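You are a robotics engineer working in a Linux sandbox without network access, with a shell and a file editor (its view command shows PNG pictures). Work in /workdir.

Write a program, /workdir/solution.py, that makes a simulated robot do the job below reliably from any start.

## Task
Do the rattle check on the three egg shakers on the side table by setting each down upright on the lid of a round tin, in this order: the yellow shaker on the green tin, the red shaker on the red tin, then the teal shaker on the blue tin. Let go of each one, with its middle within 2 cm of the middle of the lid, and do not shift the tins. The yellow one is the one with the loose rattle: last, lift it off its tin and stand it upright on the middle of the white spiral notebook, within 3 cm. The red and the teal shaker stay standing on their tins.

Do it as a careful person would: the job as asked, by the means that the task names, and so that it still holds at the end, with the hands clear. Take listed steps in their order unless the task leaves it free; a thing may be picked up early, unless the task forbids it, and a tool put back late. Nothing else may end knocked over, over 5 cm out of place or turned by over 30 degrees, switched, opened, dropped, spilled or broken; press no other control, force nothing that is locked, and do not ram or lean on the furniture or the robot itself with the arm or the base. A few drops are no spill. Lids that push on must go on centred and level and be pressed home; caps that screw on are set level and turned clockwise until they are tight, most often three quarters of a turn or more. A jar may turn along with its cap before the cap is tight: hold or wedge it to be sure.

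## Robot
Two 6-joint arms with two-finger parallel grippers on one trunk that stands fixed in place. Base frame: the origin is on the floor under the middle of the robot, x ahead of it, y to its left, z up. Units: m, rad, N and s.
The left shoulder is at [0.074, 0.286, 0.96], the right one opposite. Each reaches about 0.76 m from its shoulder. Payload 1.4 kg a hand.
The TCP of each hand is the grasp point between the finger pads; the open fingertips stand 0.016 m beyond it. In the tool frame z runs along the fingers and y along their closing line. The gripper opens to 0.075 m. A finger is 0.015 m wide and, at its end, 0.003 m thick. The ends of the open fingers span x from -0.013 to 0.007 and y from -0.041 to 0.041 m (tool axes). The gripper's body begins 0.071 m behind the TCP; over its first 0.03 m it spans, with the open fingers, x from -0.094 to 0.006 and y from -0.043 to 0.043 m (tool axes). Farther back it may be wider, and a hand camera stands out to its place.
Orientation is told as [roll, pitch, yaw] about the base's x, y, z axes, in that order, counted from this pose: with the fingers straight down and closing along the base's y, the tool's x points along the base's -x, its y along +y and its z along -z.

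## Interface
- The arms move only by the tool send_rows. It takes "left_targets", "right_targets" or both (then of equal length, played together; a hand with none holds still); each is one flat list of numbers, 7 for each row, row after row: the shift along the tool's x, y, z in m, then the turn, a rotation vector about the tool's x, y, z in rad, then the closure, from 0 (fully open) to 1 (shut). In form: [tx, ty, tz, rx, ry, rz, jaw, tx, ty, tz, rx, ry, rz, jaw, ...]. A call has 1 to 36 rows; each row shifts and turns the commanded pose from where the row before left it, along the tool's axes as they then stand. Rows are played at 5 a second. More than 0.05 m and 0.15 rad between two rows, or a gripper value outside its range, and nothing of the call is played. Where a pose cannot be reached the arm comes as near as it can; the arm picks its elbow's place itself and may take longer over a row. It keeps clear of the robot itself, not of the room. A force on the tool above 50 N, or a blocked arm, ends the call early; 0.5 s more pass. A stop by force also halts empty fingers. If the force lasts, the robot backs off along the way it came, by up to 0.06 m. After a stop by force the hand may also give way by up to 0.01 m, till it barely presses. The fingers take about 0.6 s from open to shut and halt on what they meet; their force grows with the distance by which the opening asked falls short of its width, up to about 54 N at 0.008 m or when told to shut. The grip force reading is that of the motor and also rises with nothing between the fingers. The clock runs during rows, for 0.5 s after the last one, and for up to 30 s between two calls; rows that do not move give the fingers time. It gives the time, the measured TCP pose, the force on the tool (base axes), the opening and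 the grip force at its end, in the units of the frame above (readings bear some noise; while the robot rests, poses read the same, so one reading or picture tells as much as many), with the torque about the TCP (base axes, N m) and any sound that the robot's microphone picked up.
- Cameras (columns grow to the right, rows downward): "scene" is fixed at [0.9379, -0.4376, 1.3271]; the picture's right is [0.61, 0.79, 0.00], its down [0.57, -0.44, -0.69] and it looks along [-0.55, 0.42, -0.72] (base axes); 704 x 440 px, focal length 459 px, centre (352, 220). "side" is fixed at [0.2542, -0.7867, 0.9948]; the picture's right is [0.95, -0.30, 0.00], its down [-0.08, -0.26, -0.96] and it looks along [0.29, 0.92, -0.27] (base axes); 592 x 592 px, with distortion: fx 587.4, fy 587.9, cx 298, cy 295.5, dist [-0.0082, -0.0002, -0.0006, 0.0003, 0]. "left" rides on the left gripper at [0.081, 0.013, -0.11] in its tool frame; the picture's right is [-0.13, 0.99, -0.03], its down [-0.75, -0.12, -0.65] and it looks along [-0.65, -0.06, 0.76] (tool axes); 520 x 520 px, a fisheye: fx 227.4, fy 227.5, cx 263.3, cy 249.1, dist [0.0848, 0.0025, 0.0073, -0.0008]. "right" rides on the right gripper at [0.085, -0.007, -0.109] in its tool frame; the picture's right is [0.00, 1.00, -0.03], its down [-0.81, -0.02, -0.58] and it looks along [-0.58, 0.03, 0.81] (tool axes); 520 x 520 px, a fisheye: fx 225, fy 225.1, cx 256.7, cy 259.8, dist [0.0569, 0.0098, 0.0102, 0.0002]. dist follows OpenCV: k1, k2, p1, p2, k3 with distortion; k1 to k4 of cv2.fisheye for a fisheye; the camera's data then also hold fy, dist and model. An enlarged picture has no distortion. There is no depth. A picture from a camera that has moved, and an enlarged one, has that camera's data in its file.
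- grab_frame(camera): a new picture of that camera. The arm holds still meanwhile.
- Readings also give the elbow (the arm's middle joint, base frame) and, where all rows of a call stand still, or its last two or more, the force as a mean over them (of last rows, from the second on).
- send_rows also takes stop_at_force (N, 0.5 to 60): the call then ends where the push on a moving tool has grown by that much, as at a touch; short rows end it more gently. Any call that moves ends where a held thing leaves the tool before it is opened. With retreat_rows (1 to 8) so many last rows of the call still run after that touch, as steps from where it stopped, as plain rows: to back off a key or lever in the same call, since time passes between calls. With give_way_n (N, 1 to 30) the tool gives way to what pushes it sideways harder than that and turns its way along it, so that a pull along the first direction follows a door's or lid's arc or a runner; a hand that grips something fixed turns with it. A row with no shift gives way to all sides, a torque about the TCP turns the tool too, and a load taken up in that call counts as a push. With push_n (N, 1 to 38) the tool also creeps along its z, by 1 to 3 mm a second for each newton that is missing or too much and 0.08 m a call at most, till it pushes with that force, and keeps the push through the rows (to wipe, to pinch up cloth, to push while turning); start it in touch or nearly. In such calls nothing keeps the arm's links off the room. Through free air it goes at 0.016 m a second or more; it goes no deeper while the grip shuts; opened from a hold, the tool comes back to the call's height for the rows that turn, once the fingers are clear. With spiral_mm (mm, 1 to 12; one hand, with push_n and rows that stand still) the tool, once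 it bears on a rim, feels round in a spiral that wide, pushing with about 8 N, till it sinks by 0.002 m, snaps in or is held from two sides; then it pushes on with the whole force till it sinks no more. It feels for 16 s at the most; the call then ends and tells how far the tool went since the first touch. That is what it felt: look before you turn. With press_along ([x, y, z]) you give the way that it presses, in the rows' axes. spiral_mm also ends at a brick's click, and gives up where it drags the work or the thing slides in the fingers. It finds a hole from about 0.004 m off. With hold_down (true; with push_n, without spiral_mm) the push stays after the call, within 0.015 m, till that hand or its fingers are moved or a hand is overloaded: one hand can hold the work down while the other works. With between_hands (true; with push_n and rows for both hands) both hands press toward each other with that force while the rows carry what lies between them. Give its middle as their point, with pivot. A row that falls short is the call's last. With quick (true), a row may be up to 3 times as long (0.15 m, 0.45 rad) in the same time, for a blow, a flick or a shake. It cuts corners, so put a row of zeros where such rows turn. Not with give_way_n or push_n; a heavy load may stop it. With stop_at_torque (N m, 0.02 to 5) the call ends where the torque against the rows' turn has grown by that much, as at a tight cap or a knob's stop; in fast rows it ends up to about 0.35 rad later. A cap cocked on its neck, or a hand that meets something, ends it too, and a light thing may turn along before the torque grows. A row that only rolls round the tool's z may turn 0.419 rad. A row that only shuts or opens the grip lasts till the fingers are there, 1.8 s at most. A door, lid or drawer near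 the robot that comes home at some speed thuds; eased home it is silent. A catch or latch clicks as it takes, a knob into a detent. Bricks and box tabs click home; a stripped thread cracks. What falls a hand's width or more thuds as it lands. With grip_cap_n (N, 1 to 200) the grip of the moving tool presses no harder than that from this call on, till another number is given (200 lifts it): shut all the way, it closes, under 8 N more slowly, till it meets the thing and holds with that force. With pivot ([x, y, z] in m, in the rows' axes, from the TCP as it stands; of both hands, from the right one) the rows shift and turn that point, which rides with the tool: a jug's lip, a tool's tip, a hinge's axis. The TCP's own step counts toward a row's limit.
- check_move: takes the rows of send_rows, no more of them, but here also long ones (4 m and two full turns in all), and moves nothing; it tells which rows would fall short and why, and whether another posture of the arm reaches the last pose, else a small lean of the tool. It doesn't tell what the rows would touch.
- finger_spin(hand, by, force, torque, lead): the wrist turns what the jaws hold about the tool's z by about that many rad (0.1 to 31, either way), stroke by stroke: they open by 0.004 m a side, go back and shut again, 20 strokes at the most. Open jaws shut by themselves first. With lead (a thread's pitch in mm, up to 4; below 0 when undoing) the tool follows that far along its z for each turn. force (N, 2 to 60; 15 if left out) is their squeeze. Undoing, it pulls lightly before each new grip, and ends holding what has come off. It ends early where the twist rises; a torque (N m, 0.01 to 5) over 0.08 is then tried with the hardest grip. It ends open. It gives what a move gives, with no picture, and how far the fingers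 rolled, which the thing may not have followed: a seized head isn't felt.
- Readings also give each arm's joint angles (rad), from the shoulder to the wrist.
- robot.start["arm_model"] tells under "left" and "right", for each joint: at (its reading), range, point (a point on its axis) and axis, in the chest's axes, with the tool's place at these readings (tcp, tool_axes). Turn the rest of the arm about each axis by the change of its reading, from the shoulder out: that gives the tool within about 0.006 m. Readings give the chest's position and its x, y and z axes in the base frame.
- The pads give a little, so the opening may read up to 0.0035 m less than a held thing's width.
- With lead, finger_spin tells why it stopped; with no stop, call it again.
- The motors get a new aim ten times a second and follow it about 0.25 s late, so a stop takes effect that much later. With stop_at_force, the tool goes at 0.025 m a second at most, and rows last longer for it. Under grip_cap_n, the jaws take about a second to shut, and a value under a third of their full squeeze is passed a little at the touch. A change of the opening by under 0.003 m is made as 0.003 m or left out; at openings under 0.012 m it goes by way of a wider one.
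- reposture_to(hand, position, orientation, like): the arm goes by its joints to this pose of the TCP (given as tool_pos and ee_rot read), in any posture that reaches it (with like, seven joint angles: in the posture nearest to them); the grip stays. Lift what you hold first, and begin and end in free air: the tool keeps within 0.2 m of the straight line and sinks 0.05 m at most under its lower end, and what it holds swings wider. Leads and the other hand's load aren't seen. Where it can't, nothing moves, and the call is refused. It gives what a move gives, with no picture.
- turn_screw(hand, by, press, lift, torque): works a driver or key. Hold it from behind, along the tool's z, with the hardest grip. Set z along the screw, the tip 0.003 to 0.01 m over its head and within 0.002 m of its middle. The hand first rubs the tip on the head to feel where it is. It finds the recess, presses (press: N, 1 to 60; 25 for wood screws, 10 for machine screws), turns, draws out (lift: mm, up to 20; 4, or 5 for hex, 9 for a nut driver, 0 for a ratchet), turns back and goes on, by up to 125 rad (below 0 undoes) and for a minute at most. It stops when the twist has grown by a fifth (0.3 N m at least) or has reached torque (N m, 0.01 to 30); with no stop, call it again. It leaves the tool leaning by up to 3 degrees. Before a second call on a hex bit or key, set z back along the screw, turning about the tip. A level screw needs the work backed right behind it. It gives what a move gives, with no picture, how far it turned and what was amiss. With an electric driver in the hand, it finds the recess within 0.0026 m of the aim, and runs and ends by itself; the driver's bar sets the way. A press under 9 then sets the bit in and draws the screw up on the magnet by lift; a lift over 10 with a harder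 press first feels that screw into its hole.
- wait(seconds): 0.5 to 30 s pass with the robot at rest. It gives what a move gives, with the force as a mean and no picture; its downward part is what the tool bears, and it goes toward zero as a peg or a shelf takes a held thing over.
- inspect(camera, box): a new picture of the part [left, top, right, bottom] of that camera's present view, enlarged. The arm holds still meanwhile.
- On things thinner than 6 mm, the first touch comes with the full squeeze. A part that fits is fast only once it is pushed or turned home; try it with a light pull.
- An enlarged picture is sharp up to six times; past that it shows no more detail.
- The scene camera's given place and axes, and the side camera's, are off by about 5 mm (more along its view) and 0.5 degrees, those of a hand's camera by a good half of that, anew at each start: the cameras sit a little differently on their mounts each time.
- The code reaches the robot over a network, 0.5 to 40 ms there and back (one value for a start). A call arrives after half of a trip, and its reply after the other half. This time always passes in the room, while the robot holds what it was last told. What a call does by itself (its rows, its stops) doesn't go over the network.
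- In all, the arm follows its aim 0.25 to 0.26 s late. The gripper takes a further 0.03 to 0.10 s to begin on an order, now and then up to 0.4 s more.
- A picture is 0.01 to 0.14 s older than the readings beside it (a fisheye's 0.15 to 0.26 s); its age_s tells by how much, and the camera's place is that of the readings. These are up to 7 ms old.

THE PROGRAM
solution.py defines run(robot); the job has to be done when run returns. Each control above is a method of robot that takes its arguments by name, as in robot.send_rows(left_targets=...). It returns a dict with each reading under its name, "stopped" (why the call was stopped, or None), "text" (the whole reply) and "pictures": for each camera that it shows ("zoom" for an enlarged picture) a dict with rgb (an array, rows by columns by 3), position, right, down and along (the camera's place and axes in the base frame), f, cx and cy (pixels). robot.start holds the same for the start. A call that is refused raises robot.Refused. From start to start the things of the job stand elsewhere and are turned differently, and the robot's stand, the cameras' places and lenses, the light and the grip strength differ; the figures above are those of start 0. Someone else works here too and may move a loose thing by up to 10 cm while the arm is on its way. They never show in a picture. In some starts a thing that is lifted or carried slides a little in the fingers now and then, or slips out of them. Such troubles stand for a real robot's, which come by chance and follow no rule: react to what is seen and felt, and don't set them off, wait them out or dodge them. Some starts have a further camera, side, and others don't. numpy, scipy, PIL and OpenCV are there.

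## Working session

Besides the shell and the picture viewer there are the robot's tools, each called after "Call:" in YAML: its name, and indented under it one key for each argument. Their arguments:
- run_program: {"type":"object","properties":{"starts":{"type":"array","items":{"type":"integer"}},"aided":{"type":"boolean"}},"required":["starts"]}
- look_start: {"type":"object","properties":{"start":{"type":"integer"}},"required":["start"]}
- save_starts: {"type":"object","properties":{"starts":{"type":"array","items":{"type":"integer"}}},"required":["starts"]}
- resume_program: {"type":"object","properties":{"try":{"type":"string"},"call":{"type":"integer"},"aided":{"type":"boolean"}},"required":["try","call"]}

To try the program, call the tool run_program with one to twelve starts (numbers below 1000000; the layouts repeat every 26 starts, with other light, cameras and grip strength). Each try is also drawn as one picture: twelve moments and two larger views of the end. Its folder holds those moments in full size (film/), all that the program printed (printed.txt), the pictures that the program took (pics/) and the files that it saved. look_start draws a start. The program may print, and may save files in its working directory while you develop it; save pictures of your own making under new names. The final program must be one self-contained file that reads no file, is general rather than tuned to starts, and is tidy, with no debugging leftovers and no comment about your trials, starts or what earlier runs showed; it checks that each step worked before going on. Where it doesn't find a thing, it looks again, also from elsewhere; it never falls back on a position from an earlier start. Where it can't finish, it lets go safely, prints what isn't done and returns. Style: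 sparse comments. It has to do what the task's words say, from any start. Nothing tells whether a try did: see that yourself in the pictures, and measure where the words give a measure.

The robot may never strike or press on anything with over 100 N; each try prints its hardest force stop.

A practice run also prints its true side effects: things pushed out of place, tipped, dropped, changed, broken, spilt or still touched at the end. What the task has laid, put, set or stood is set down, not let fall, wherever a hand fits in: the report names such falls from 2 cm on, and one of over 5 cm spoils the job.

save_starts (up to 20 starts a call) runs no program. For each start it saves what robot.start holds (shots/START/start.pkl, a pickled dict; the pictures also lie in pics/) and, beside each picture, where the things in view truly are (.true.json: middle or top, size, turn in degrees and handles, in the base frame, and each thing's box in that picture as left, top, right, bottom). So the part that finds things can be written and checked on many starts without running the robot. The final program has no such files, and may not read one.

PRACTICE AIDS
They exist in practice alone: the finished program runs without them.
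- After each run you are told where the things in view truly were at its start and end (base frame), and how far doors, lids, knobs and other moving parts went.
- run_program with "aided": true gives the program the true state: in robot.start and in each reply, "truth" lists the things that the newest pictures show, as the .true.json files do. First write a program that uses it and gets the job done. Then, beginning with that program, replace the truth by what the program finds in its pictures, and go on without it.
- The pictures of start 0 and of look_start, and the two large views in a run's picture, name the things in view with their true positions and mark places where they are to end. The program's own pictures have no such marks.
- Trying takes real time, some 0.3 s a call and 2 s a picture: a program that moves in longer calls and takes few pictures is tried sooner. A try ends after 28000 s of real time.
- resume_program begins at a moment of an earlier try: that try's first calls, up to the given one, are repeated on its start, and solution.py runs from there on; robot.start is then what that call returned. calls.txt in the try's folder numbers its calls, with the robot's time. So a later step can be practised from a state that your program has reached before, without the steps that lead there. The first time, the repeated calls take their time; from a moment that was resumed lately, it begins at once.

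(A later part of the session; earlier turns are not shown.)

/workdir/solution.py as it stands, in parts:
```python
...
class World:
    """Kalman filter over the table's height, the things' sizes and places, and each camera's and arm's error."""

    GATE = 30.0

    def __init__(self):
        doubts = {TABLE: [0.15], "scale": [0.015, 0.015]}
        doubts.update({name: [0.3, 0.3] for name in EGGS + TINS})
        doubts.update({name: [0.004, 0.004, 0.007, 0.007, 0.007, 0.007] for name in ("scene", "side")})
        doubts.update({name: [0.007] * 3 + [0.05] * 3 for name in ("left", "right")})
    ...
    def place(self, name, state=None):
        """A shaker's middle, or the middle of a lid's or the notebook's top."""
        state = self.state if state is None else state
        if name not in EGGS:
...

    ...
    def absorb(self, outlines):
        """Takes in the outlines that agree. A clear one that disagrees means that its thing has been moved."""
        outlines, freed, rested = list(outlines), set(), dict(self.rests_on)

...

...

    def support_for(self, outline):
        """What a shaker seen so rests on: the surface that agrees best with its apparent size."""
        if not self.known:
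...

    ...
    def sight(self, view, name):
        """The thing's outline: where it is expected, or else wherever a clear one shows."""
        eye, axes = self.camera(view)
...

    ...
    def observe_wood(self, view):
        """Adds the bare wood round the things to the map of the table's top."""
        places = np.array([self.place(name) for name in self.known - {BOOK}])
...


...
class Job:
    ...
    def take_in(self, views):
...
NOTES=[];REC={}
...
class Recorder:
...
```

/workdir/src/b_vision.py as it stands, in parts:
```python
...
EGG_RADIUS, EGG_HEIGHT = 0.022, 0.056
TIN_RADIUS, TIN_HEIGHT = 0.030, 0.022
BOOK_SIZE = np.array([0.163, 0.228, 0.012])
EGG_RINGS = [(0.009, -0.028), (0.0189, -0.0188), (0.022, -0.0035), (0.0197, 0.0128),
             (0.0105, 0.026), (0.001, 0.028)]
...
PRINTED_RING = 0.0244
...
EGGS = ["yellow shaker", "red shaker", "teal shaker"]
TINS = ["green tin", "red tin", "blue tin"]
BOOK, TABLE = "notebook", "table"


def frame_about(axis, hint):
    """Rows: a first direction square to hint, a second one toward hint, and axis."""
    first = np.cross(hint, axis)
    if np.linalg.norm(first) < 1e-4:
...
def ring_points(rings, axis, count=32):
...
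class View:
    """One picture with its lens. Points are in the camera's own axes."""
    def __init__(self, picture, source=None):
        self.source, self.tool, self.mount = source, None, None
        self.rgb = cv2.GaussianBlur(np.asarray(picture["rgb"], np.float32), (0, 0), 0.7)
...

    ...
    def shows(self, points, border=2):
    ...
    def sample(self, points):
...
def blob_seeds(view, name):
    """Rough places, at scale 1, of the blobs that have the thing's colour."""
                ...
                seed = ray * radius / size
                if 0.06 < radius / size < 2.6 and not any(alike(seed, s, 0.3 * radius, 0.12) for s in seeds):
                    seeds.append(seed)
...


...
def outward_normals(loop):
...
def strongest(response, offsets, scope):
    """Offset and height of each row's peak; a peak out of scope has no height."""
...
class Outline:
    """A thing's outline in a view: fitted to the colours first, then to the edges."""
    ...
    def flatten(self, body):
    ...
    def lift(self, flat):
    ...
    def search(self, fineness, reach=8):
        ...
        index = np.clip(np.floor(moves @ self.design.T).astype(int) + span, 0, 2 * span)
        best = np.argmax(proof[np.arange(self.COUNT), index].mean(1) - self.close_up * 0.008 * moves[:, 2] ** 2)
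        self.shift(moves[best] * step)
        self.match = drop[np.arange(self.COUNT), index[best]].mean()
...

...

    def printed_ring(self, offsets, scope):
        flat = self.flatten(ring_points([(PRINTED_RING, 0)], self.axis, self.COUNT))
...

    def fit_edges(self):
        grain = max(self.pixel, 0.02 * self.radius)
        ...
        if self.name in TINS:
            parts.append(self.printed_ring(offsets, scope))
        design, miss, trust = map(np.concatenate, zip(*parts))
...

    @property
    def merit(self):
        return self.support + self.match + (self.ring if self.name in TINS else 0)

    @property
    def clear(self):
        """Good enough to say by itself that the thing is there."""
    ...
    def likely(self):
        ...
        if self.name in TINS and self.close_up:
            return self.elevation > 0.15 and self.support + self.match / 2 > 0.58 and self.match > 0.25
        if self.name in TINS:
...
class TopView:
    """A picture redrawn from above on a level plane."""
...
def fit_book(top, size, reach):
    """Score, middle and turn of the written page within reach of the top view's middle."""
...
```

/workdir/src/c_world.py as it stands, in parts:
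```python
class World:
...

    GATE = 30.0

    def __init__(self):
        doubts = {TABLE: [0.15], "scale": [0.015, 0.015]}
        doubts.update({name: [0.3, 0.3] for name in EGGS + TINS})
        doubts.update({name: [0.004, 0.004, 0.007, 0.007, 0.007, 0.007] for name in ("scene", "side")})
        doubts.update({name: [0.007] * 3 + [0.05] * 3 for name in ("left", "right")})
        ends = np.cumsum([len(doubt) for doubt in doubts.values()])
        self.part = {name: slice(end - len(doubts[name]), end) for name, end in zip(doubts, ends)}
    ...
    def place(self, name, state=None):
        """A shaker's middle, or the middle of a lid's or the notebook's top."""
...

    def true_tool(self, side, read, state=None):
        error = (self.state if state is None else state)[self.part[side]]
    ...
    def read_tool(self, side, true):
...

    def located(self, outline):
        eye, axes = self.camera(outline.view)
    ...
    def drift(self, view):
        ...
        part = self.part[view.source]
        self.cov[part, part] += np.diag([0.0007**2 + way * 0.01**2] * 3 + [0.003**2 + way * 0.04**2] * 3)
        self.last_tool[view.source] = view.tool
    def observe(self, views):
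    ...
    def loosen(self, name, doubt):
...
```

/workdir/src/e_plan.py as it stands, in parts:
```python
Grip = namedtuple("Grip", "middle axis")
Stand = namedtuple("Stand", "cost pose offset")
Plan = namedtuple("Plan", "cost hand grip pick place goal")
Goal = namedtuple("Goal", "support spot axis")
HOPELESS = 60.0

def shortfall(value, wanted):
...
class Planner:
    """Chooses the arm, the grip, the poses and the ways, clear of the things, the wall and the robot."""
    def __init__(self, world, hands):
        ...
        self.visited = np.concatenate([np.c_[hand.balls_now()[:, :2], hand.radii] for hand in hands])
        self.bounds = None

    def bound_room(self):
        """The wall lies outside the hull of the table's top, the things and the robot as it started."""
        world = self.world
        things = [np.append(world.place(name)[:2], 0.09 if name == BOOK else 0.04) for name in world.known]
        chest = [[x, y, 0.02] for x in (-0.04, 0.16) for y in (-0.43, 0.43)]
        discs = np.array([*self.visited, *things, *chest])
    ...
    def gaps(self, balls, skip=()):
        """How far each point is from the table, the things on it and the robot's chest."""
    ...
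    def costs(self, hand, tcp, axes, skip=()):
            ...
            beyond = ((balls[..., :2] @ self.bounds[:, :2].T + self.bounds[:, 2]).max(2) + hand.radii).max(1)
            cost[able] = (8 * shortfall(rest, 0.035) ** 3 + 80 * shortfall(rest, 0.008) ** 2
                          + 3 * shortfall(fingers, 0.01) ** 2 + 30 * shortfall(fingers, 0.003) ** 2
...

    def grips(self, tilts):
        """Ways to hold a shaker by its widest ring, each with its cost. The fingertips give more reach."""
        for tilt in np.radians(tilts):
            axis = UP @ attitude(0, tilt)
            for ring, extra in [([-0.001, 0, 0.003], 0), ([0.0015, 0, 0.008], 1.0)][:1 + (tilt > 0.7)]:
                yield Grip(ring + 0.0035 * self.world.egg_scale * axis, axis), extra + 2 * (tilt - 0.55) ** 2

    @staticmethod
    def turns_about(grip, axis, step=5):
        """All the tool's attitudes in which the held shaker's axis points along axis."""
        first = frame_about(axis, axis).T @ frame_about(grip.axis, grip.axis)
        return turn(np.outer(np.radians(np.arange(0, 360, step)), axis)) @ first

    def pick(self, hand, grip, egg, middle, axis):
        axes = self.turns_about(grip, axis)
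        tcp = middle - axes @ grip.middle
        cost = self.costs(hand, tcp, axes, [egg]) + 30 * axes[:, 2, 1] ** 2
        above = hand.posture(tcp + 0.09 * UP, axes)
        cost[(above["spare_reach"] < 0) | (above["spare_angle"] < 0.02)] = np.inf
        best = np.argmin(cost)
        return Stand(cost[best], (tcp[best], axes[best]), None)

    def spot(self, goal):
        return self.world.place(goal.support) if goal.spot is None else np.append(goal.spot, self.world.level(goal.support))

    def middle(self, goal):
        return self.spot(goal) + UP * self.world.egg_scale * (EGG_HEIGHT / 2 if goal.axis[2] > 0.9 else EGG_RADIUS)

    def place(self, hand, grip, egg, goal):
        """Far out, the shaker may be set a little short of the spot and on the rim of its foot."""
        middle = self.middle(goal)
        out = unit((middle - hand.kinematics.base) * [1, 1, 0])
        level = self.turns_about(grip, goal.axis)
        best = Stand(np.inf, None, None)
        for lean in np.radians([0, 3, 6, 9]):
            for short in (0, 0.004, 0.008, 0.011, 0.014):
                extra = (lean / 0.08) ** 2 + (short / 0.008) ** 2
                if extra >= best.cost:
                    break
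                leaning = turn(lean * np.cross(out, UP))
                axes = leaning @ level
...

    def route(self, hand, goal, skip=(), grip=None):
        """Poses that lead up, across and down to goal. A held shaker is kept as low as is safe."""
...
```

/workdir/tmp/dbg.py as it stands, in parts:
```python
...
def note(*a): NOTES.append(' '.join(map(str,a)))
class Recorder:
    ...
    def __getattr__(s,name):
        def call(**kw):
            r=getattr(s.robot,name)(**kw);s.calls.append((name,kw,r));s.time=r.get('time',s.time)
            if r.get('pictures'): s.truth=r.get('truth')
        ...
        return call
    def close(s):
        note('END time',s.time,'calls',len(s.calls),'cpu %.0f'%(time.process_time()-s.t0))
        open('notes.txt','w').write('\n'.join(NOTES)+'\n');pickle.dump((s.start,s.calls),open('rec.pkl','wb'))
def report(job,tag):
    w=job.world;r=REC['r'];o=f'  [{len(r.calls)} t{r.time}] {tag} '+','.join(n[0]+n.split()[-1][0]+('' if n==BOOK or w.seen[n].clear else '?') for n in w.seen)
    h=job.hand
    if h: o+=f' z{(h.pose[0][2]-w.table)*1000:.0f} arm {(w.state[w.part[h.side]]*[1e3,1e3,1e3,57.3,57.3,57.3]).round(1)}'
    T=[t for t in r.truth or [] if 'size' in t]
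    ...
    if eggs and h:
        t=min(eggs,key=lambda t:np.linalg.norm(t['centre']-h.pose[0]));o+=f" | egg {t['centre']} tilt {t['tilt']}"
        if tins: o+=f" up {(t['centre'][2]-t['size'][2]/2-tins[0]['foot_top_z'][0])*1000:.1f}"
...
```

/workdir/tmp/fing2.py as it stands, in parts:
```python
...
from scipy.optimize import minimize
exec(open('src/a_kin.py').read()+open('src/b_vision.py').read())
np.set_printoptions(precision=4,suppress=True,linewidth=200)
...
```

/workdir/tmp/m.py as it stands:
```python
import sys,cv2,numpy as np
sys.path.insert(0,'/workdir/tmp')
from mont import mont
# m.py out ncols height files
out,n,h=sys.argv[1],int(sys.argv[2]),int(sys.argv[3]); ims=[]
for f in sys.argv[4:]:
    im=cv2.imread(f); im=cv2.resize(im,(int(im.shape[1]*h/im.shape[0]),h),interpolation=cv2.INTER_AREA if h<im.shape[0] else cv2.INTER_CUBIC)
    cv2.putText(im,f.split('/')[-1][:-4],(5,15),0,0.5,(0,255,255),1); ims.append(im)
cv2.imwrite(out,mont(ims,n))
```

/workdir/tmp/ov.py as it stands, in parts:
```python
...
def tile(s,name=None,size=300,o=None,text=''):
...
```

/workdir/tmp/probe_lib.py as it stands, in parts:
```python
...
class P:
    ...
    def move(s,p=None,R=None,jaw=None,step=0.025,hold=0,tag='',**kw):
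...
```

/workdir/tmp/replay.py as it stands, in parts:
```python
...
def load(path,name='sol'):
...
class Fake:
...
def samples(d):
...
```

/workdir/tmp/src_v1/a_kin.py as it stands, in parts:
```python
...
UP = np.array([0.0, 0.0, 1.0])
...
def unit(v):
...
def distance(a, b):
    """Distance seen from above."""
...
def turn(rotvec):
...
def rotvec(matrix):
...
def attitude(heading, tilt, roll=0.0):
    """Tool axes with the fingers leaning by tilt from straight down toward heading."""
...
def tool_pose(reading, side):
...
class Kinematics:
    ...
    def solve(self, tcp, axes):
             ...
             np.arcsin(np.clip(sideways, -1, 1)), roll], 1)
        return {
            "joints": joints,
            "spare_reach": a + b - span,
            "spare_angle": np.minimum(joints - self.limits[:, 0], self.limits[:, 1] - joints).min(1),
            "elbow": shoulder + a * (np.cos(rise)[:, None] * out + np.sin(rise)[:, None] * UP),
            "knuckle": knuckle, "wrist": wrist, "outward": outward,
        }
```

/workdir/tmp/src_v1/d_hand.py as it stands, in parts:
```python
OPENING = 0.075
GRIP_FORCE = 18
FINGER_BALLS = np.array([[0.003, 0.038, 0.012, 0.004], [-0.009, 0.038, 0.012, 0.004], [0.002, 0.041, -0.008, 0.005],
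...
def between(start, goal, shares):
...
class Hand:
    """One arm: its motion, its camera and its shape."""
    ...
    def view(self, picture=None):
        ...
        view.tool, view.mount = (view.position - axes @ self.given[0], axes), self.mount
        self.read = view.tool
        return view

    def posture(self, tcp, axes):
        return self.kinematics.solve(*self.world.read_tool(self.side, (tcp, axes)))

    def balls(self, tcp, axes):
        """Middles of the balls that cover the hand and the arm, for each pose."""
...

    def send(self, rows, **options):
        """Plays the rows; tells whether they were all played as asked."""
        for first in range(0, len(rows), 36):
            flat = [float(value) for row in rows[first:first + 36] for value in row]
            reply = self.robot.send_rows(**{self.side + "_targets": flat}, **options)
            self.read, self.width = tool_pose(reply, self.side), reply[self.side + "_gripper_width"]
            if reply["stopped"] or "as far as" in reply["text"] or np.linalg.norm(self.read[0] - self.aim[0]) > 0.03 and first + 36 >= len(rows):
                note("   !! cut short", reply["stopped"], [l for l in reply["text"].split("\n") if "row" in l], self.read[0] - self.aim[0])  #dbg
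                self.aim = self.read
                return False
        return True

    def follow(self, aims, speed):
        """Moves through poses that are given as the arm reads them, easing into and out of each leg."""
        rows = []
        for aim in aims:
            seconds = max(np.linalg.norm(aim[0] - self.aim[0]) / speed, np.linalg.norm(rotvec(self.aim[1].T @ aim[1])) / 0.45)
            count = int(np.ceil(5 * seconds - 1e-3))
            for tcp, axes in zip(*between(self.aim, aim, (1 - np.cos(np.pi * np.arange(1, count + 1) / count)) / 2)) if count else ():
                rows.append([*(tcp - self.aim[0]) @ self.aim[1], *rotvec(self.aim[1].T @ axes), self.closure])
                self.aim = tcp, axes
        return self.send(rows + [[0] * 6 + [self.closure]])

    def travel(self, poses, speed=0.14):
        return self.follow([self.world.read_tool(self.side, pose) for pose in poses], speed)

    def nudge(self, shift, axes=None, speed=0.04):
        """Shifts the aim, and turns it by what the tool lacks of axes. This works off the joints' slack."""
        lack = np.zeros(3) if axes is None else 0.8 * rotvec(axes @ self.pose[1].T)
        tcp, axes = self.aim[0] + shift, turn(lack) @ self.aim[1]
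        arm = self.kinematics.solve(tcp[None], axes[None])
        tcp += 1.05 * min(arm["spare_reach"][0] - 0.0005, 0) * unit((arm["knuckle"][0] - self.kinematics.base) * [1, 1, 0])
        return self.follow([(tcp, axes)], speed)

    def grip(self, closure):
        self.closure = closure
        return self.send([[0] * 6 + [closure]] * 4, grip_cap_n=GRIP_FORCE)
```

```bash
cd /workdir && cp solution.py tmp/old.py && python3 - <<'E'
p='src/a_kin.py';s=open(p).read()
s=s.replace('''        return {
            "joints": joints,''','''        elbow = shoulder + a * (np.cos(rise)[:, None] * out + np.sin(rise)[:, None] * UP)
        spins = np.stack([0 * out + UP, across, across, across, outward, fingers], 1)
        pivots = np.stack([0 * out + self.base, shoulder, elbow, knuckle, wrist, wrist], 1)
        return {
            "joints": joints,''')
s=s.replace('''            "elbow": shoulder + a * (np.cos(rise)[:, None] * out + np.sin(rise)[:, None] * UP),
            "knuckle": knuckle, "wrist": wrist, "outward": outward,
''','''            "jacobian": np.concatenate([np.cross(spins, tcp[:, None] - pivots), spins], 2),
            "elbow": elbow, "knuckle": knuckle, "wrist": wrist, "outward": outward,
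''')
open(p,'w').write(s)
p='src/c_world.py';s=open(p).read()
s=s.replace('''        doubts.update({name: [0.007] * 3 + [0.05] * 3 for name in ("left", "right")})
''','''        doubts.update({name: self.ARM_DOUBT for name in ("left", "right")})
''')
s=s.replace('''    GATE = 30.0
''','''    GATE = 30.0
    ARM_DOUBT = np.array([0.002] * 3 + [0.015, 0.02, 0.025, 0.025, 0.025, 0.025])
    ARM_PLAY = np.array([0.0005] * 3 + [0.0015, 0.0015, 0.0015, 0.002, 0.002, 0.002])
    ARM_DRIFT = np.array([0.003] * 3 + [0.005, 0.005, 0.008, 0.012, 0.012, 0.012])
''')
a=s.index("    def true_tool");b=s.index("    def located")
s=s[:a]+'''    def correct(self, side, pose, jacobian, state):
        """Moves tool poses by an arm's error: a shift, and a turn of each joint."""
        error = state[self.part[side]]
        twist = error[3:] @ jacobian
        return pose[0] + error[:3] + twist[..., :3], turn(twist[..., 3:]) @ pose[1]

    def camera(self, view, state=None):
        state = self.state if state is None else state
        if view.tool is None:
            error = state[self.part[view.source]]
            return view.position + view.axes @ error[:3], view.axes @ turn(error[3:])
        tcp, axes = self.correct(view.source, view.tool, view.jacobian, state)
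        return tcp + axes @ view.mount[0], axes @ view.mount[1]

'''+s[b:]
s=s.replace("np.diag([0.0007**2 + way * 0.01**2] * 3 + [0.003**2 + way * 0.04**2] * 3)","np.diag(self.ARM_PLAY**2 + way * self.ARM_DRIFT**2)")
open(p,'w').write(s)
p='src/d_hand.py';s=open(p).read()
s=s.replace('''    @property
    def pose(self):
        return self.world.true_tool(self.side, self.read)
''','''    def jacobian(self, tcp, axes):
        return self.kinematics.solve(tcp.reshape(-1, 3), axes.reshape(-1, 3, 3))["jacobian"].reshape(*tcp.shape[:-1], 6, 6)

    @property
    def pose(self):
        return self.world.correct(self.side, self.read, self.jacobian(*self.read), self.world.state)

    def reading(self, pose):
        """What the arm reads when the tool truly is at pose."""
        return self.world.correct(self.side, pose, self.jacobian(*pose), -self.world.state)
''')
s=s.replace('''        self.read = view.tool
''','''        self.read, view.jacobian = view.tool, self.jacobian(*view.tool)
''')
s=s.replace("self.kinematics.solve(*self.world.read_tool(self.side, (tcp, axes)))","self.kinematics.solve(*self.reading((tcp, axes)))")
s=s.replace("[self.world.read_tool(self.side, pose) for pose in poses]","[self.reading(pose) for pose in poses]")
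open(p,'w').write(s)
p='src/b_vision.py';s=open(p).read()
s=s.replace("self.source, self.tool, self.mount = source, None, None","self.source = source\n        self.tool = self.mount = self.jacobian = None")
open(p,'w').write(s)
E
tmp/build.sh; nproc; cat > tmp/ev9.py <<'E'
"""Feeds recorded hand pictures to a world; prediction error of the nearest thing."""
import sys,glob,numpy as np,os
os.environ['OMP_NUM_THREADS']='1'
sys.path.insert(0,'/workdir/tmp')
from replay import *
from multiprocessing import Pool
S=load(sys.argv[1]);S.NOSIDE=False;S.cv2.setNumThreads(1)
exec(sys.argv[2])
def one(d):
    job=S.Job(S.Recorder(Fake(d)));w=job.world;job.take_in(job.fixed+[h.first_view for h in job.hands]);out=[];last={}
    for s in samples(d):
        h=job.hands[s['side']=='right'];v=h.view(s['pic'])
        if w.held and not s['held']:
            n=w.held;eye,ax=w.camera(v);w.state[w.part[n]]=(eye+ax@s['things'][n][0]*w.egg_scale)[:2];w.rests_on[n]=s['rests'][n];w.loosen(n,0.006)
        w.held=s['held'];st=w.state.copy();kn=set(w.known);S.NOTES.clear();w.observe([v])
        way=np.linalg.norm(v.tool[0]-last.get(h.side,9));last[h.side]=v.tool[0]
        c=[o for o in w.seen.values() if o.name in kn and o.far<0.25]
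        if c:
            n=min(c,key=lambda o:np.linalg.norm(w.place(o.name)-h.pose[0])).name
            e0,a0=w.camera(v,st);e1,a1=w.camera(v)
            T=[t for t in s['truth'] if 'size' in t and t['name'].endswith('shaker' if n in S.EGGS else 'tin')]
            err=min([S.distance(np.array(t['centre']),w.place(n)) for t in T]+[1])
            out.append([way,1000*np.linalg.norm((w.place(n,st)-e0)@a0-(w.place(n)-e1)@a1),np.degrees(np.linalg.norm(S.rotvec(a0.T@a1))),err*1000,len(S.NOTES),len(w.seen)])
    return out
with Pool(4) as p: X=np.array(sum(p.map(one,sorted(sum([glob.glob('runs/'+a+'*') for a in sys.argv[3:]],[]))),[]))
np.set_printoptions(precision=1);X=X[X[:,1]<35]
for t,m in(('first',X[:,0]>5),('long',(X[:,0]>.11)&(X[:,0]<5)),('short',X[:,0]<.04)): print(t,m.sum(),'mm',np.percentile(X[m,1],[50,90,99]),'deg',np.percentile(X[m,2],[50,90,99]),end=' | ')
print('world',np.percentile(X[:,3],[50,90]),'misfits %.2f seen %.2f'%(X[:,4].mean(),X[:,5].mean()))
E
time python3 tmp/ev9.py tmp/old.py "" 009 008_start[124567]; python3 tmp/ev9.py solution.py "" 009 008_start[124567]
```

```text
1365 solution.py
2
first 30 mm [ 6.9 16.5 22.1] deg [1.  1.8 2.5] | long 79 mm [ 4.  10.6 18.7] deg [0.5 1.3 2.4] | short 548 mm [0.8 2.2 5.4] deg [0.2 0.5 1.3] | world [4.3 9.1] misfits 0.02 seen 3.10
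Still running in the background as job /tmp/bash_jobs.1000/f2ae84eba47d (pid 3273).
real	5m6.748s
user	10m7.355s
sys	0m1.247s
```

```bash
cat /tmp/bash_jobs.1000/f2ae84eba47d/stdout
```

```text
1365 solution.py
2
first 30 mm [ 6.9 16.5 22.1] deg [1.  1.8 2.5] | long 79 mm [ 4.  10.6 18.7] deg [0.5 1.3 2.4] | short 548 mm [0.8 2.2 5.4] deg [0.2 0.5 1.3] | world [4.3 9.1] misfits 0.02 seen 3.10
first 30 mm [ 6.9 14.2 18.5] deg [0.6 1.2 1.6] | long 80 mm [ 3.4  7.2 14.1] deg [0.3 0.8 1.4] | short 549 mm [0.8 1.9 4.8] deg [0.1 0.3 0.5] | world [ 5.7 11. ] misfits 0.03 seen 3.09
```

```bash
cd /workdir && python3 - <<'E'
import pickle,numpy as np
start,calls=pickle.load(open('runs/009_start11/rec.pkl','rb'))
for i in (22,27,49):
    for t in calls[i][2].get('truth') or []:
        if t['name']=='egg shaker' and t.get('tilt'): print(i,t)
print([ (n,kw,r['pictures']['zoom']['rgb'].shape,r['pictures']['zoom']['f']) for n,kw,r in calls if n=='inspect'][:2])
for s in('left','right'): print(start['arm_model'][s]['range'])
print({k:v for k,v in calls[21][2].items() if k not in('pictures',)}['text'][-400:])
E
python3 tmp/m.py tmp/a.png 2 500 runs/009_start11/pics/031_zoom.png runs/009_start11/pics/032_zoom.png
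```

```text
22 {'name': 'egg shaker', 'centre': [0.508, 0.03, 0.645], 'size': [0.046, 0.046, 0.059], 'yaw': 165.0, 'tilt': 127, 'foot_top_z': [0.608, 0.682]}
27 {'name': 'egg shaker', 'centre': [0.508, 0.03, 0.645], 'size': [0.046, 0.046, 0.059], 'yaw': 165.0, 'tilt': 127, 'foot_top_z': [0.608, 0.682]}
49 {'name': 'egg shaker', 'centre': [0.508, 0.03, 0.645], 'size': [0.046, 0.046, 0.059], 'yaw': 165.0, 'tilt': 127, 'foot_top_z': [0.608, 0.682]}
[('inspect', {'camera': 'scene', 'box': [192, 156, 509, 440]}, (440, 704, 3), 753.1), ('inspect', {'camera': 'side', 'box': [162, 292, 585, 503]}, (592, 592, 3), 1148.8)]
[[-2.58309, 3.01942], [-1.53589, 2.05949], [0.0, 0.0], [0.03491, 3.05433], [-1.53589, 1.53589], [0.03491, 3.10669], [-2.05949, 2.05949]]
[[-2.58309, 3.01942], [-1.53589, 2.05949], [0.0, 0.0], [0.03491, 3.05433], [-1.53589, 1.53589], [0.03491, 3.10669], [-2.05949, 2.05949]]
, 0.8]
right_mean force: [3.15, 1.59, 0.51]
right_ft_torque: [0.0, 0.0, -0.03]
right_gripper_width: 0.075
right_gripper_force: 0.1
right_joint angles: [0.311, -0.01, 0.0, 2.084, 0.955, 1.593, -0.035]
right_elbow: [0.0759, -0.2949, 1.224]
left joints allow a turn about the tool's z of: [1.92, -2.094]
chest position: [0.0001, 0.0, 0.96]
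chest axes: [[1.0, 0.0, 0.0], [0.0, 1.0, 0.0], [0.0, 0.0, 1.0]]
```

View /workdir/tmp/a.png

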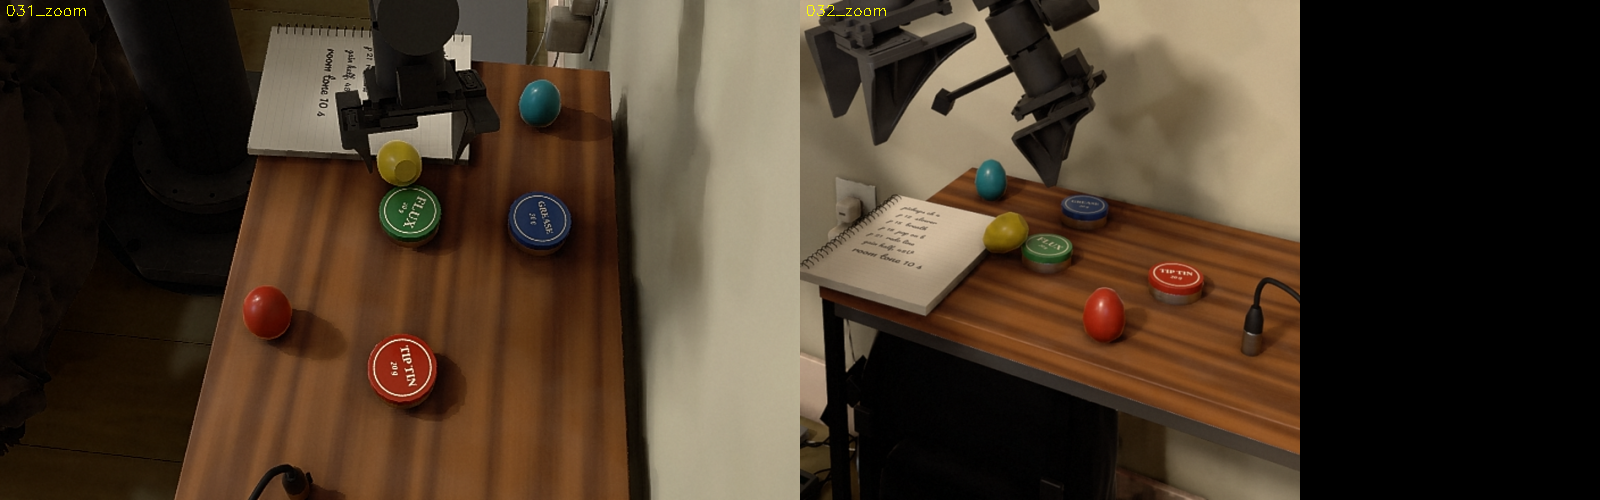

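```bash
cd /workdir && cp -r src tmp/src_v2 && cat > src/c_world.py <<'E'


def directions(tilts, headings):
    tilt, heading = np.radians(np.meshgrid(tilts, headings)).reshape(2, -1)
    return np.c_[np.sin(tilt) * np.cos(heading), np.sin(tilt) * np.sin(heading), np.cos(tilt)]


def egg_rise(axis):
    """Height of a shaker's middle over its lowest point, at scale 1."""
    return max(r * np.hypot(axis[0], axis[1]) - z * axis[2] for r, z in EGG_RINGS)


class World:
    """Kalman filter over the table's height, the things' sizes and places, and each camera's and arm's error."""

    GATE = 30.0
    ARM_DOUBT = np.array([0.002] * 3 + [0.015, 0.02, 0.025, 0.025, 0.025, 0.025])
    ARM_PLAY = np.array([0.0005] * 3 + [0.0015, 0.0015, 0.0015, 0.002, 0.002, 0.002])
    ARM_DRIFT = np.array([0.004] * 3 + [0.007, 0.006, 0.008, 0.012, 0.012, 0.012])

    def __init__(self):
        doubts = {TABLE: [0.15], "scale": [0.015, 0.015]}
        doubts.update({name: [0.2, 0.2, 0] for name in EGGS + TINS})
        doubts.update({name: [0.004, 0.004, 0.007, 0.006, 0.006, 0.006] for name in FIXED_CAMERAS})
        doubts.update({name: self.ARM_DOUBT for name in SIDES})
        ends = np.cumsum([len(doubt) for doubt in doubts.values()])
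        self.part = {name: slice(end - len(doubts[name]), end) for name, end in zip(doubts, ends)}
        self.cov = np.diag(np.concatenate(list(doubts.values())) ** 2)
        self.cov[self.part["scale"], self.part["scale"]] += 0.07**2
        self.state = np.zeros(len(self.cov))
        self.state[:3] = 0.6, 0.985, 1
        self.rests_on = {name: TABLE for name in EGGS}
        self.axis = {name: UP for name in EGGS + TINS}
        self.known, self.seen, self.held = set(), {}, None
        self.book_sightings, self.book_xy, self.book_turn = [], None, None
        self.wood = np.zeros((0, 2))
        self.last_tool = {}

    table = property(lambda self: self.state[0])
    egg_scale = property(lambda self: self.state[1])
    tin_scale = property(lambda self: self.state[2])
    book_size = property(lambda self: BOOK_SIZE * self.state[2])

    def scale(self, name, state=None):
        return (self.state if state is None else state)[1 if name in EGGS else 2]

    def level(self, support, state=None):
        state = self.state if state is None else state
        return state[0] + state[2] * {TABLE: 0, BOOK: BOOK_SIZE[2]}.get(support, TIN_HEIGHT)

    def upright(self, name):
        return self.axis[name][2] > 0.99

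    def place(self, name, state=None):
        """A shaker's middle, or the middle of a lid's or the notebook's top."""
        state = self.state if state is None else state
        if name == BOOK:
            return np.append(self.book_xy, self.level(BOOK, state))
        if name in TINS:
            return state[self.part[name]] + UP * self.level(name, state)
        height = self.level(self.rests_on[name], state) + state[1] * egg_rise(self.axis[name])
        return state[self.part[name]] + UP * height

    def correct(self, side, pose, jacobian, state):
        """Moves tool poses by an arm's error: a shift, and a turn of each joint."""
        error = state[self.part[side]]
        twist = error[3:] @ jacobian
        return pose[0] + error[:3] + twist[..., :3], turn(twist[..., 3:]) @ pose[1]

    def camera(self, view, state=None):
        state = self.state if state is None else state
        if view.tool is None:
            error = state[self.part[view.source]]
            return view.position + view.axes @ error[:3], view.axes @ turn(error[3:])
        tcp, axes = self.correct(view.source, view.tool, view.jacobian, state)
        return tcp + axes @ view.mount[0], axes @ view.mount[1]

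    def located(self, outline):
        eye, axes = self.camera(outline.view)
        return eye + axes @ outline.place * self.scale(outline.name)

    def book_gap(self, xy):
        local = (xy[..., :2] - self.book_xy) @ turn([0, 0, self.book_turn])[:2, :2]
        over = np.abs(local) - self.book_size[:2] / 2
        return np.linalg.norm(np.maximum(over, 0), axis=-1) + np.minimum(over.max(-1), 0)

    def support_at(self, xy):
        for tin in self.known & set(TINS):
            if distance(xy, self.place(tin)) < (TIN_RADIUS + 0.004) * self.tin_scale:
                return tin
        return BOOK if BOOK in self.known and self.book_gap(xy) < 0 else TABLE

    def support_for(self, outline):
        """What a shaker seen so rests on: the surface that agrees best with its apparent size."""
        eye, spot = self.camera(outline.view)[0], self.located(outline)
        stretches = np.linspace(0.92, 1.08, 33)
        spots = eye + np.outer(stretches, spot - eye)
        supports = [self.support_at(s) for s in spots]
        off = spots[:, 2] - self.egg_scale * egg_rise(self.axis[outline.name]) - [self.level(s) for s in supports]
        return supports[np.argmin((off / 0.004) ** 2 + ((stretches - 1) / 0.025) ** 2)]

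    def misfit(self, outlines, state):
        cameras = {view: self.camera(view, state) for view in {o.view for o in outlines}}
        errors = []
        for o in outlines:
            eye, axes = cameras[o.view]
            u, v, depth = o.frame @ ((self.place(o.name, state) - eye) @ axes) / self.scale(o.name, state)
            zoom = o.far / max(depth, 0.02)
            errors += [u * zoom, v * zoom, (zoom - 1) * o.radius]
        return np.array(errors)

    def weigh(self, outlines, freed):
        """The filter's update with the freed things' places forgotten, and how badly each outline fits the rest."""
        prior, cov = self.state.copy(), self.cov.copy()
        for name in freed:
            part = self.part[name]
            nearest = min((o for o in outlines if o.name == name), key=lambda o: o.far)
            prior[part] = self.located(nearest) * [1, 1, 0]
            cov[part] = cov[:, part] = 0
            cov[part, part] = np.diag([0.2, 0.2, 0 if self.upright(name) else 0.01]) ** 2
        noise = block_diag(*[o.spread * (1 if o.clear or o.close_up else 4) for o in outlines])
        used = {TABLE, "scale"} | {o.name for o in outlines} | {o.view.source for o in outlines}
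        state, steps = prior, 1e-6 * np.eye(len(prior))
        for _ in range(8):
            error = self.misfit(outlines, state)
            slope = np.zeros((len(error), len(state)))
            for i in np.r_[tuple(self.part[name] for name in used)]:
                slope[:, i] = (self.misfit(outlines, state + steps[i]) - error) / 1e-6
            weight = np.linalg.inv(slope @ cov @ slope.T + noise)
            pull = weight @ (error + slope @ (prior - state))
            state, before = prior - cov @ slope.T @ pull, state
            if np.abs(state - before).max() < 0.001:
                break
        blocks = [slice(i, i + 3) for i in range(0, len(error), 3)]
        badness = [pull[b] @ np.linalg.solve(weight[b, b], pull[b]) for b in blocks]
        cov = cov - cov @ slope.T @ weight @ slope @ cov
        return state, (cov + cov.T) / 2, badness

    def absorb(self, outlines):
        """Takes in the outlines that agree. A clear one that disagrees means that its thing has been moved."""
        outlines, freed, rested = list(outlines), set(), dict(self.rests_on)

        def free(outline):
            freed.add(outline.name)
            if outline.name in EGGS:
                self.rests_on[outline.name] = self.support_for(outline)

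        for outline in sorted(outlines, key=lambda o: -o.far):
            if outline.name not in self.known:
                free(outline)
        while outlines:
            state, cov, badness = self.weigh(outlines, freed & {o.name for o in outlines})
            worst = outlines[int(np.argmax(badness))]
            if max(badness) < self.GATE:
                self.state, self.cov = state, cov
                break
            note("   misfit", worst.view.source, worst.name, round(max(badness)), worst.clear, worst.name in freed)  #dbg
            if worst.clear and worst.name not in freed:
                free(worst)
            else:
                outlines.remove(worst)
        names = {o.name for o in outlines}
        self.rests_on.update({name: rested[name] for name in EGGS if name not in names})
        self.known |= names
        self.seen.update({o.name: o for o in sorted(outlines, key=lambda o: o.merit)})

    def on_table(self, outline):
        spot, eye = self.located(outline), self.camera(outline.view)[0]
        slack = 0.03 + 0.1 * np.linalg.norm(spot - eye) + 2 * np.sqrt(self.cov[0, 0])
        near = not self.known or min(distance(spot, self.place(name)) for name in self.known) < 0.5
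        return near and abs(spot[2] - self.table - 0.03) < slack

    def sight(self, view, name, axis):
        """The thing's outline: where it is expected, or else wherever a clear one shows."""
        eye, axes = self.camera(view)
        up, axis = UP @ axes, axis @ axes
        expected = None
        if name in self.known:
            seed = (self.place(name) - eye) @ axes / self.scale(name)
            if view.shows(seed) and np.linalg.norm(seed) > NEAREST:
                expected = Outline(view, name, seed, up, axis)
                if expected.clear or (expected.close_up and expected.likely):
                    return expected
        found = [Outline(view, name, seed, up, axis) for seed in blob_seeds(view, name)]
        found = [o for o in found if o.clear and self.on_table(o)]
        if found:
            return max(found, key=lambda o: o.merit)
        return expected if expected and expected.likely else None

    def drift(self, view):
        tcp, axes = self.last_tool.get(view.source, view.tool)
        way = np.linalg.norm(view.tool[0] - tcp) + 0.2 * np.linalg.norm(rotvec(axes.T @ view.tool[1]))
        part = self.part[view.source]
        self.cov[part, part] += np.diag(self.ARM_PLAY**2 + way * self.ARM_DRIFT**2)
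        self.last_tool[view.source] = view.tool

    def loosen(self, name, doubt):
        self.cov[self.part[name], self.part[name]] += np.diag([doubt, doubt, 0 if self.upright(name) else doubt]) ** 2

    def observe(self, views):
        for view in views:
            if view.tool is not None:
                self.drift(view)
        names = [name for name in TINS + EGGS if name != self.held]
        for name in names:
            self.loosen(name, 0.0004)
        self.seen = {}
        self.absorb(filter(None, (self.sight(view, name, self.axis[name]) for view in views for name in names)))
        self.place_book()

    def observe_attitude(self, views, egg):
        """Finds a shaker anew, whichever way it stands or lies."""
        rough = [self.axis[egg], UP, *directions([90], range(0, 180, 45))]
        sights = [list(filter(None, (self.sight(view, egg, axis) for axis in rough))) for view in views]
        seeds = [max(found, key=lambda o: o.merit) for found in sights if found]
        if not seeds:
            return

        def outlines(axis):
            return [Outline(o.view, egg, o.place, o.up, axis @ self.camera(o.view)[1]) for o in seeds]

        def fit(axis):
            return np.mean([o.support for o in outlines(axis)])

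        best = max(directions(range(55, 180, 24), range(0, 360, 24)), key=fit)
        for step in (0.18, 0.09, 0.05):
            best = max([best, *unit(best + ring_points([(step, 0)], best, 6))], key=fit)
        note("   attitude", [o.view.source for o in seeds], best.round(2), "fit %.2f flipped %.2f upright %.2f" % (fit(best), fit(-best), fit(UP)))  #dbg
        self.axis[egg] = best if fit(best) > fit(UP) + 0.04 else UP
        self.known.discard(egg)
        self.seen.pop(egg, None)
        self.absorb(o for o in outlines(self.axis[egg]) if o.likely)

    def put(self, egg, middle, axis, support):
        """Notes where a shaker was let go."""
        part = self.part[egg]
        self.held, self.rests_on[egg], self.axis[egg] = None, support, UP if axis[2] > 0.9 else axis
        self.state[part] = middle * [1, 1, 0]
        self.cov[part] = self.cov[:, part] = 0
        self.loosen(egg, 0.008)

    def observe_book(self, view):
        eye, axes = self.camera(view)
        others = self.known - {BOOK}
        if not others or eye[2] < self.table + 0.09:
            return
        if BOOK in self.known:
            middle, reach = self.place(BOOK), 0.15
        else:
            middle, reach = np.append(np.mean([self.place(n)[:2] for n in others], 0), self.level(BOOK)), 0.4
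        score, xy, angle = fit_book(TopView(view, (eye, axes), middle, reach + 0.19, 0.002), self.book_size, reach)
        note("   book", view.source, round(score, 2), xy)  #dbg
        if score < 0.55:
            return
        ray = unit(np.append(xy, middle[2]) - eye)
        sighting = Sighting(((score - 0.5) * ray[2]) ** 2, view, ray @ axes, angle)
        if BOOK in self.known and distance(xy, self.book_xy) > 0.02:
            if score < 0.7 and sighting.trust < max(s.trust for s in self.book_sightings):
                return
            self.book_sightings = []
        self.book_sightings.append(sighting)
        self.known.add(BOOK)
        self.seen[BOOK] = sighting
        self.place_book()

    def place_book(self):
        """Places the notebook by its sightings, with what is now known of the cameras and the table."""
        if self.book_sightings:
            rays = [(eye, axes @ s.ray) for s in self.book_sightings for eye, axes in [self.camera(s.view)]]
            spots = [eye + ray * (self.level(BOOK) - eye[2]) / ray[2] for eye, ray in rays]
            self.book_xy = np.average(spots, 0, [s.trust for s in self.book_sightings])[:2]
            self.book_turn = max(self.book_sightings, key=lambda s: s.trust).angle

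    def observe_wood(self, view):
        """Adds the bare wood round the things to the map of the table's top."""
        places = np.array([self.place(name) for name in self.known - {BOOK}])
        top = TopView(view, self.camera(view), np.append(places.mean(0)[:2], self.table), 0.4, 0.005)
        near = distance(top.xy[:, :, None], places).min(2)
        wood = cv2.morphologyEx((top.wood() & (near < 0.16)).astype(np.uint8), cv2.MORPH_OPEN, np.ones((3, 3)))
        labels = cv2.connectedComponents(wood, connectivity=4)[1]
        sizes = np.bincount(labels[near < 0.07], minlength=2)
        cells = top.xy[labels == 1 + np.argmax(sizes[1:])]
        self.wood = np.unique(np.rint(np.r_[self.wood, cells] * 200), axis=0) / 200
E
python3 - <<'E'
p='/workdir/src/b_vision.py';s=open(p).read()
s=s.replace('''BOOK, TABLE = "notebook", "table"
''','''BOOK, TABLE = "notebook", "table"
SIDES, FIXED_CAMERAS = ("left", "right"), ("scene", "side")
NEAREST = 0.06

Sighting = namedtuple("Sighting", "trust view ray angle")
''')
s=s.replace("if 0.06 < radius / size","if NEAREST < radius / size")
s=s.replace('''        best = np.argmax(proof[np.arange(self.COUNT), index].mean(1) - self.close_up * 0.008 * moves[:, 2] ** 2)
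''','''        score = proof[np.arange(self.COUNT), index].mean(1) - self.close_up * 0.008 * moves[:, 2] ** 2
        if self.close_up and self.name in TINS:
            design, ridge = self.printed_ring((np.arange(-span - 2, span + 3) + 0.5) * step, 2)
            score += 1.5 * np.clip(ridge / 0.08, 0, 1)[np.arange(self.COUNT), np.floor(moves @ design.T).astype(int) + span].mean(1)
        best = np.argmax(score)
''')
a=s.index("    def printed_ring");b=s.index("    def fit_edges")
s=s[:a]+'''    def printed_ring(self, offsets, flank):
        """How much paler than its flanks each offset from the lid's printed ring is."""
        flat = self.flatten(ring_points([(PRINTED_RING, 0)], self.axis, self.COUNT))
        normals = outward_normals(flat)
        points = self.lift(flat[:, None] + offsets[:, None] * normals[:, None])
        rgb = self.view.sample(points)
        pale = rgb.min(-1) / (np.median(rgb.max(-1)) + 5)
        ridge = pale[:, flank:-flank] - np.maximum(pale[:, 2 * flank:], pale[:, :-2 * flank])
        shown = self.view.shows(points).all(1, keepdims=True) & (self.elevation * self.radius > 3 * self.pixel)
        return np.c_[normals, np.sum(normals * flat, 1) / self.radius], ridge * shown

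    def ring_edges(self, offsets, scope):
        design, ridge = self.printed_ring(offsets, 5)
        miss, strength = strongest(ridge, offsets[5:-5], scope)
        return design, miss, np.clip(strength / 0.03 - 0.4, 0, 1)

'''+s[b:]
s=s.replace("parts.append(self.printed_ring(offsets, scope))","parts.append(self.ring_edges(offsets, scope))")
s=s.replace("return self.elevation > 0.15 and self.support + self.match / 2 > 0.58 and self.match > 0.25","return self.elevation > 0.15 and self.support + self.match / 2 + self.ring / 4 > 0.62 and self.purity > 0.25")
open(p,'w').write(s)

p='/workdir/src/d_hand.py';s=open(p).read()
a=s.index("    def send")
s=s[:a]+'''    def send(self, rows, **options):
        """Plays the rows; tells whether the arm came through."""
        for first in range(0, len(rows), 36):
            flat = [float(value) for row in rows[first:first + 36] for value in row]
            reply = self.robot.send_rows(**{self.side + "_targets": flat}, **options)
            self.read, self.width = tool_pose(reply, self.side), reply[self.side + "_gripper_width"]
            if reply["stopped"] or "as far as" in reply["text"]: note("   !! cut short", reply["stopped"], [l[-90:] for l in reply["text"].split("\\n") if "row" in l], self.read[0] - self.aim[0])  #dbg
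            if reply["stopped"]:
                self.aim = self.read
                return False
        return True

    def still(self, count):
        return [[0] * 6 + [self.closure]] * count

    def follow(self, aims, speed):
        """Moves through poses that are given as the arm reads them, easing into and out of each leg."""
        rows = []
        for aim in aims:
            way, angle = np.linalg.norm(aim[0] - self.aim[0]), np.linalg.norm(rotvec(self.aim[1].T @ aim[1]))
            count = max(int(np.ceil(5 * max(way / speed, angle / 0.45))), 1)
            for tcp, axes in zip(*between(self.aim, aim, (1 - np.cos(np.linspace(0, np.pi, count + 1)[1:])) / 2)):
                rows.append([*(tcp - self.aim[0]) @ self.aim[1], *rotvec(self.aim[1].T @ axes), self.closure])
                self.aim = tcp, axes
        if self.send(rows + self.still(1)) and np.linalg.norm(self.read[0] - self.aim[0]) < 0.03:
            return True
        self.aim = self.read
        return False

    def travel(self, poses, speed):
        return self.follow([self.reading(pose) for pose in poses], speed)

    def nudge(self, shift, axes=None, speed=0.04):
        """Shifts the aim, and turns it by what the tool lacks of axes. This works off the joints' slack."""
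        lack = np.zeros(3) if axes is None else 0.7 * rotvec(axes @ self.pose[1].T)
        tcp, axes = self.aim[0] + shift, turn(lack) @ self.aim[1]
        arm = self.kinematics.solve(tcp[None], axes[None])
        out = unit((arm["knuckle"][0] - self.kinematics.base) * [1, 1, 0])
        return self.follow([(tcp + 1.2 * min(arm["spare_reach"][0] - 0.0005, 0) * out, axes)], speed)

    def press_down(self, gap):
        """Creeps down till what is held bears lightly on something. Gives how far the tool sank."""
        top, down = self.read[0][2], [float(value) for value in -UP @ self.aim[1]]
        self.send(self.still(4 + int(max(gap, 0) / 0.003)), push_n=SET_FORCE, press_along=down)
        slack = np.clip(self.aim[0] - self.read[0], [-0.004, -0.004, -0.005], [0.004, 0.004, -0.005])
        self.aim = self.read[0] + slack, self.aim[1]
        return top - self.read[0][2]

    def grip(self, closure):
        self.closure = closure
        self.send(self.still(4), grip_cap_n=GRIP_FORCE)
'''
s=s.replace("GRIP_FORCE = 18","GRIP_FORCE, SET_FORCE = 18, 1.5")
open(p,'w').write(s)

p='/workdir/src/e_plan.py';s=open(p).read()
s=s.replace('''        self.bounds = None

''','''        self.bounds = None
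        self.ground = []

''')
s=s.replace('''        chest = [[x, y, 0.02] for''','''        self.ground += [thing[:2] for thing in things]
        chest = [[x, y, 0.02] for''')
s=s.replace('''            cost[able] = (8 * shortfall''','''            sight = tcp[able, None] + np.outer(np.linspace(0.3, 0.8, 4), hand.mount[0]) @ axes[able].transpose(0, 2, 1)
            cost[able] = (3 * np.minimum(shortfall(self.gaps(sight, skip).min(1), 0.015), 1) ** 2
                          + 8 * shortfall''')
a=s.index("    def grips");b=s.index("    def route")
s=s[:a]+'''    def grips(self, tilts):
        """Ways to hold a shaker by its widest ring, cheapest first. The fingertips give more reach."""
        options = []
        for tilt in np.radians(tilts):
            axis, cost = UP @ attitude(0, tilt), min(2 * (tilt - 0.55) ** 2, 1)
            for ring, extra in [([-0.001, 0, 0.003], 0), ([0.0015, 0, 0.008], 1)]:
                options.append((cost + extra, Grip(ring + 0.0035 * self.world.egg_scale * axis, axis)))
        return sorted(options, key=lambda option: option[0])

    @staticmethod
    def turns_about(grip, axis):
        """All the tool's attitudes in which the held shaker's axis points along axis."""
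        first = frame_about(axis, UP).T @ frame_about(grip.axis, np.cross(grip.axis, [0, 1, 0]))
        return turn(np.outer(np.radians(np.arange(0, 360, 5)), axis)) @ first

    def pick(self, hand, grip, egg, middle, axis):
        axes = self.turns_about(grip, axis)
        tcp = middle - axes @ grip.middle
        cost = self.costs(hand, tcp, axes, [egg]) + 8 * axes[:, 2, 1] ** 2
        above = hand.posture(tcp + APPROACH * UP, axes)
        cost[(above["spare_reach"] < 0) | (above["spare_angle"] < 0.02)] = np.inf
        best = np.argmin(cost)
        return Stand(cost[best], (tcp[best], axes[best]), None)

    def spot(self, goal):
        if goal.spot is None:
            return self.world.place(goal.support)
        return np.append(goal.spot, self.world.level(goal.support))

    def middle(self, goal):
        return self.spot(goal) + UP * self.world.egg_scale * egg_rise(goal.axis)

    def place(self, hand, grip, egg, goal, limit=HOPELESS):
        """Far out, the shaker may be set a little short of the spot and on the rim of its foot."""
        middle = self.middle(goal)
        out = unit((middle - hand.kinematics.base) * [1, 1, 0])
        level = self.turns_about(grip, goal.axis)
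        arm = hand.posture(middle - level @ grip.middle, level)
        level = level[(arm["spare_reach"] > -0.04) & (arm["spare_angle"] > -0.2)]
        best = Stand(limit, None, None)
        for lean in np.radians([0, 3, 6, 9]):
            for short in (0, 0.004, 0.008, 0.011, 0.014):
                extra = (lean / 0.08) ** 2 + (short / 0.008) ** 2
                if extra >= best.cost or not len(level):
                    break
                axes = turn(lean * np.cross(out, UP)) @ level
                tcp = middle - out * (short + np.sin(lean) * EGG_HEIGHT / 2) - axes @ grip.middle
                cost = self.costs(hand, tcp, axes, [egg]) + extra
                i = np.argmin(cost)
                if cost[i] < best.cost:
                    best = Stand(cost[i], (tcp[i], axes[i]), -short * out)
        return best if best.pose else None

    def direct(self, egg, middle, axis, goal, limit=HOPELESS):
        """The best single move of a shaker that stands or lies so, or None."""
        tilts = range(-4, 62, 2) if min(axis[2], goal.axis[2]) > 0.9 else range(-65, 61, 5)
        tilts = range(-180, 180, 12) if max(axis[2], goal.axis[2]) < 0.9 else tilts
        best = None
        for extra, grip in self.grips(tilts):
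            for hand in self.hands if extra < limit else ():
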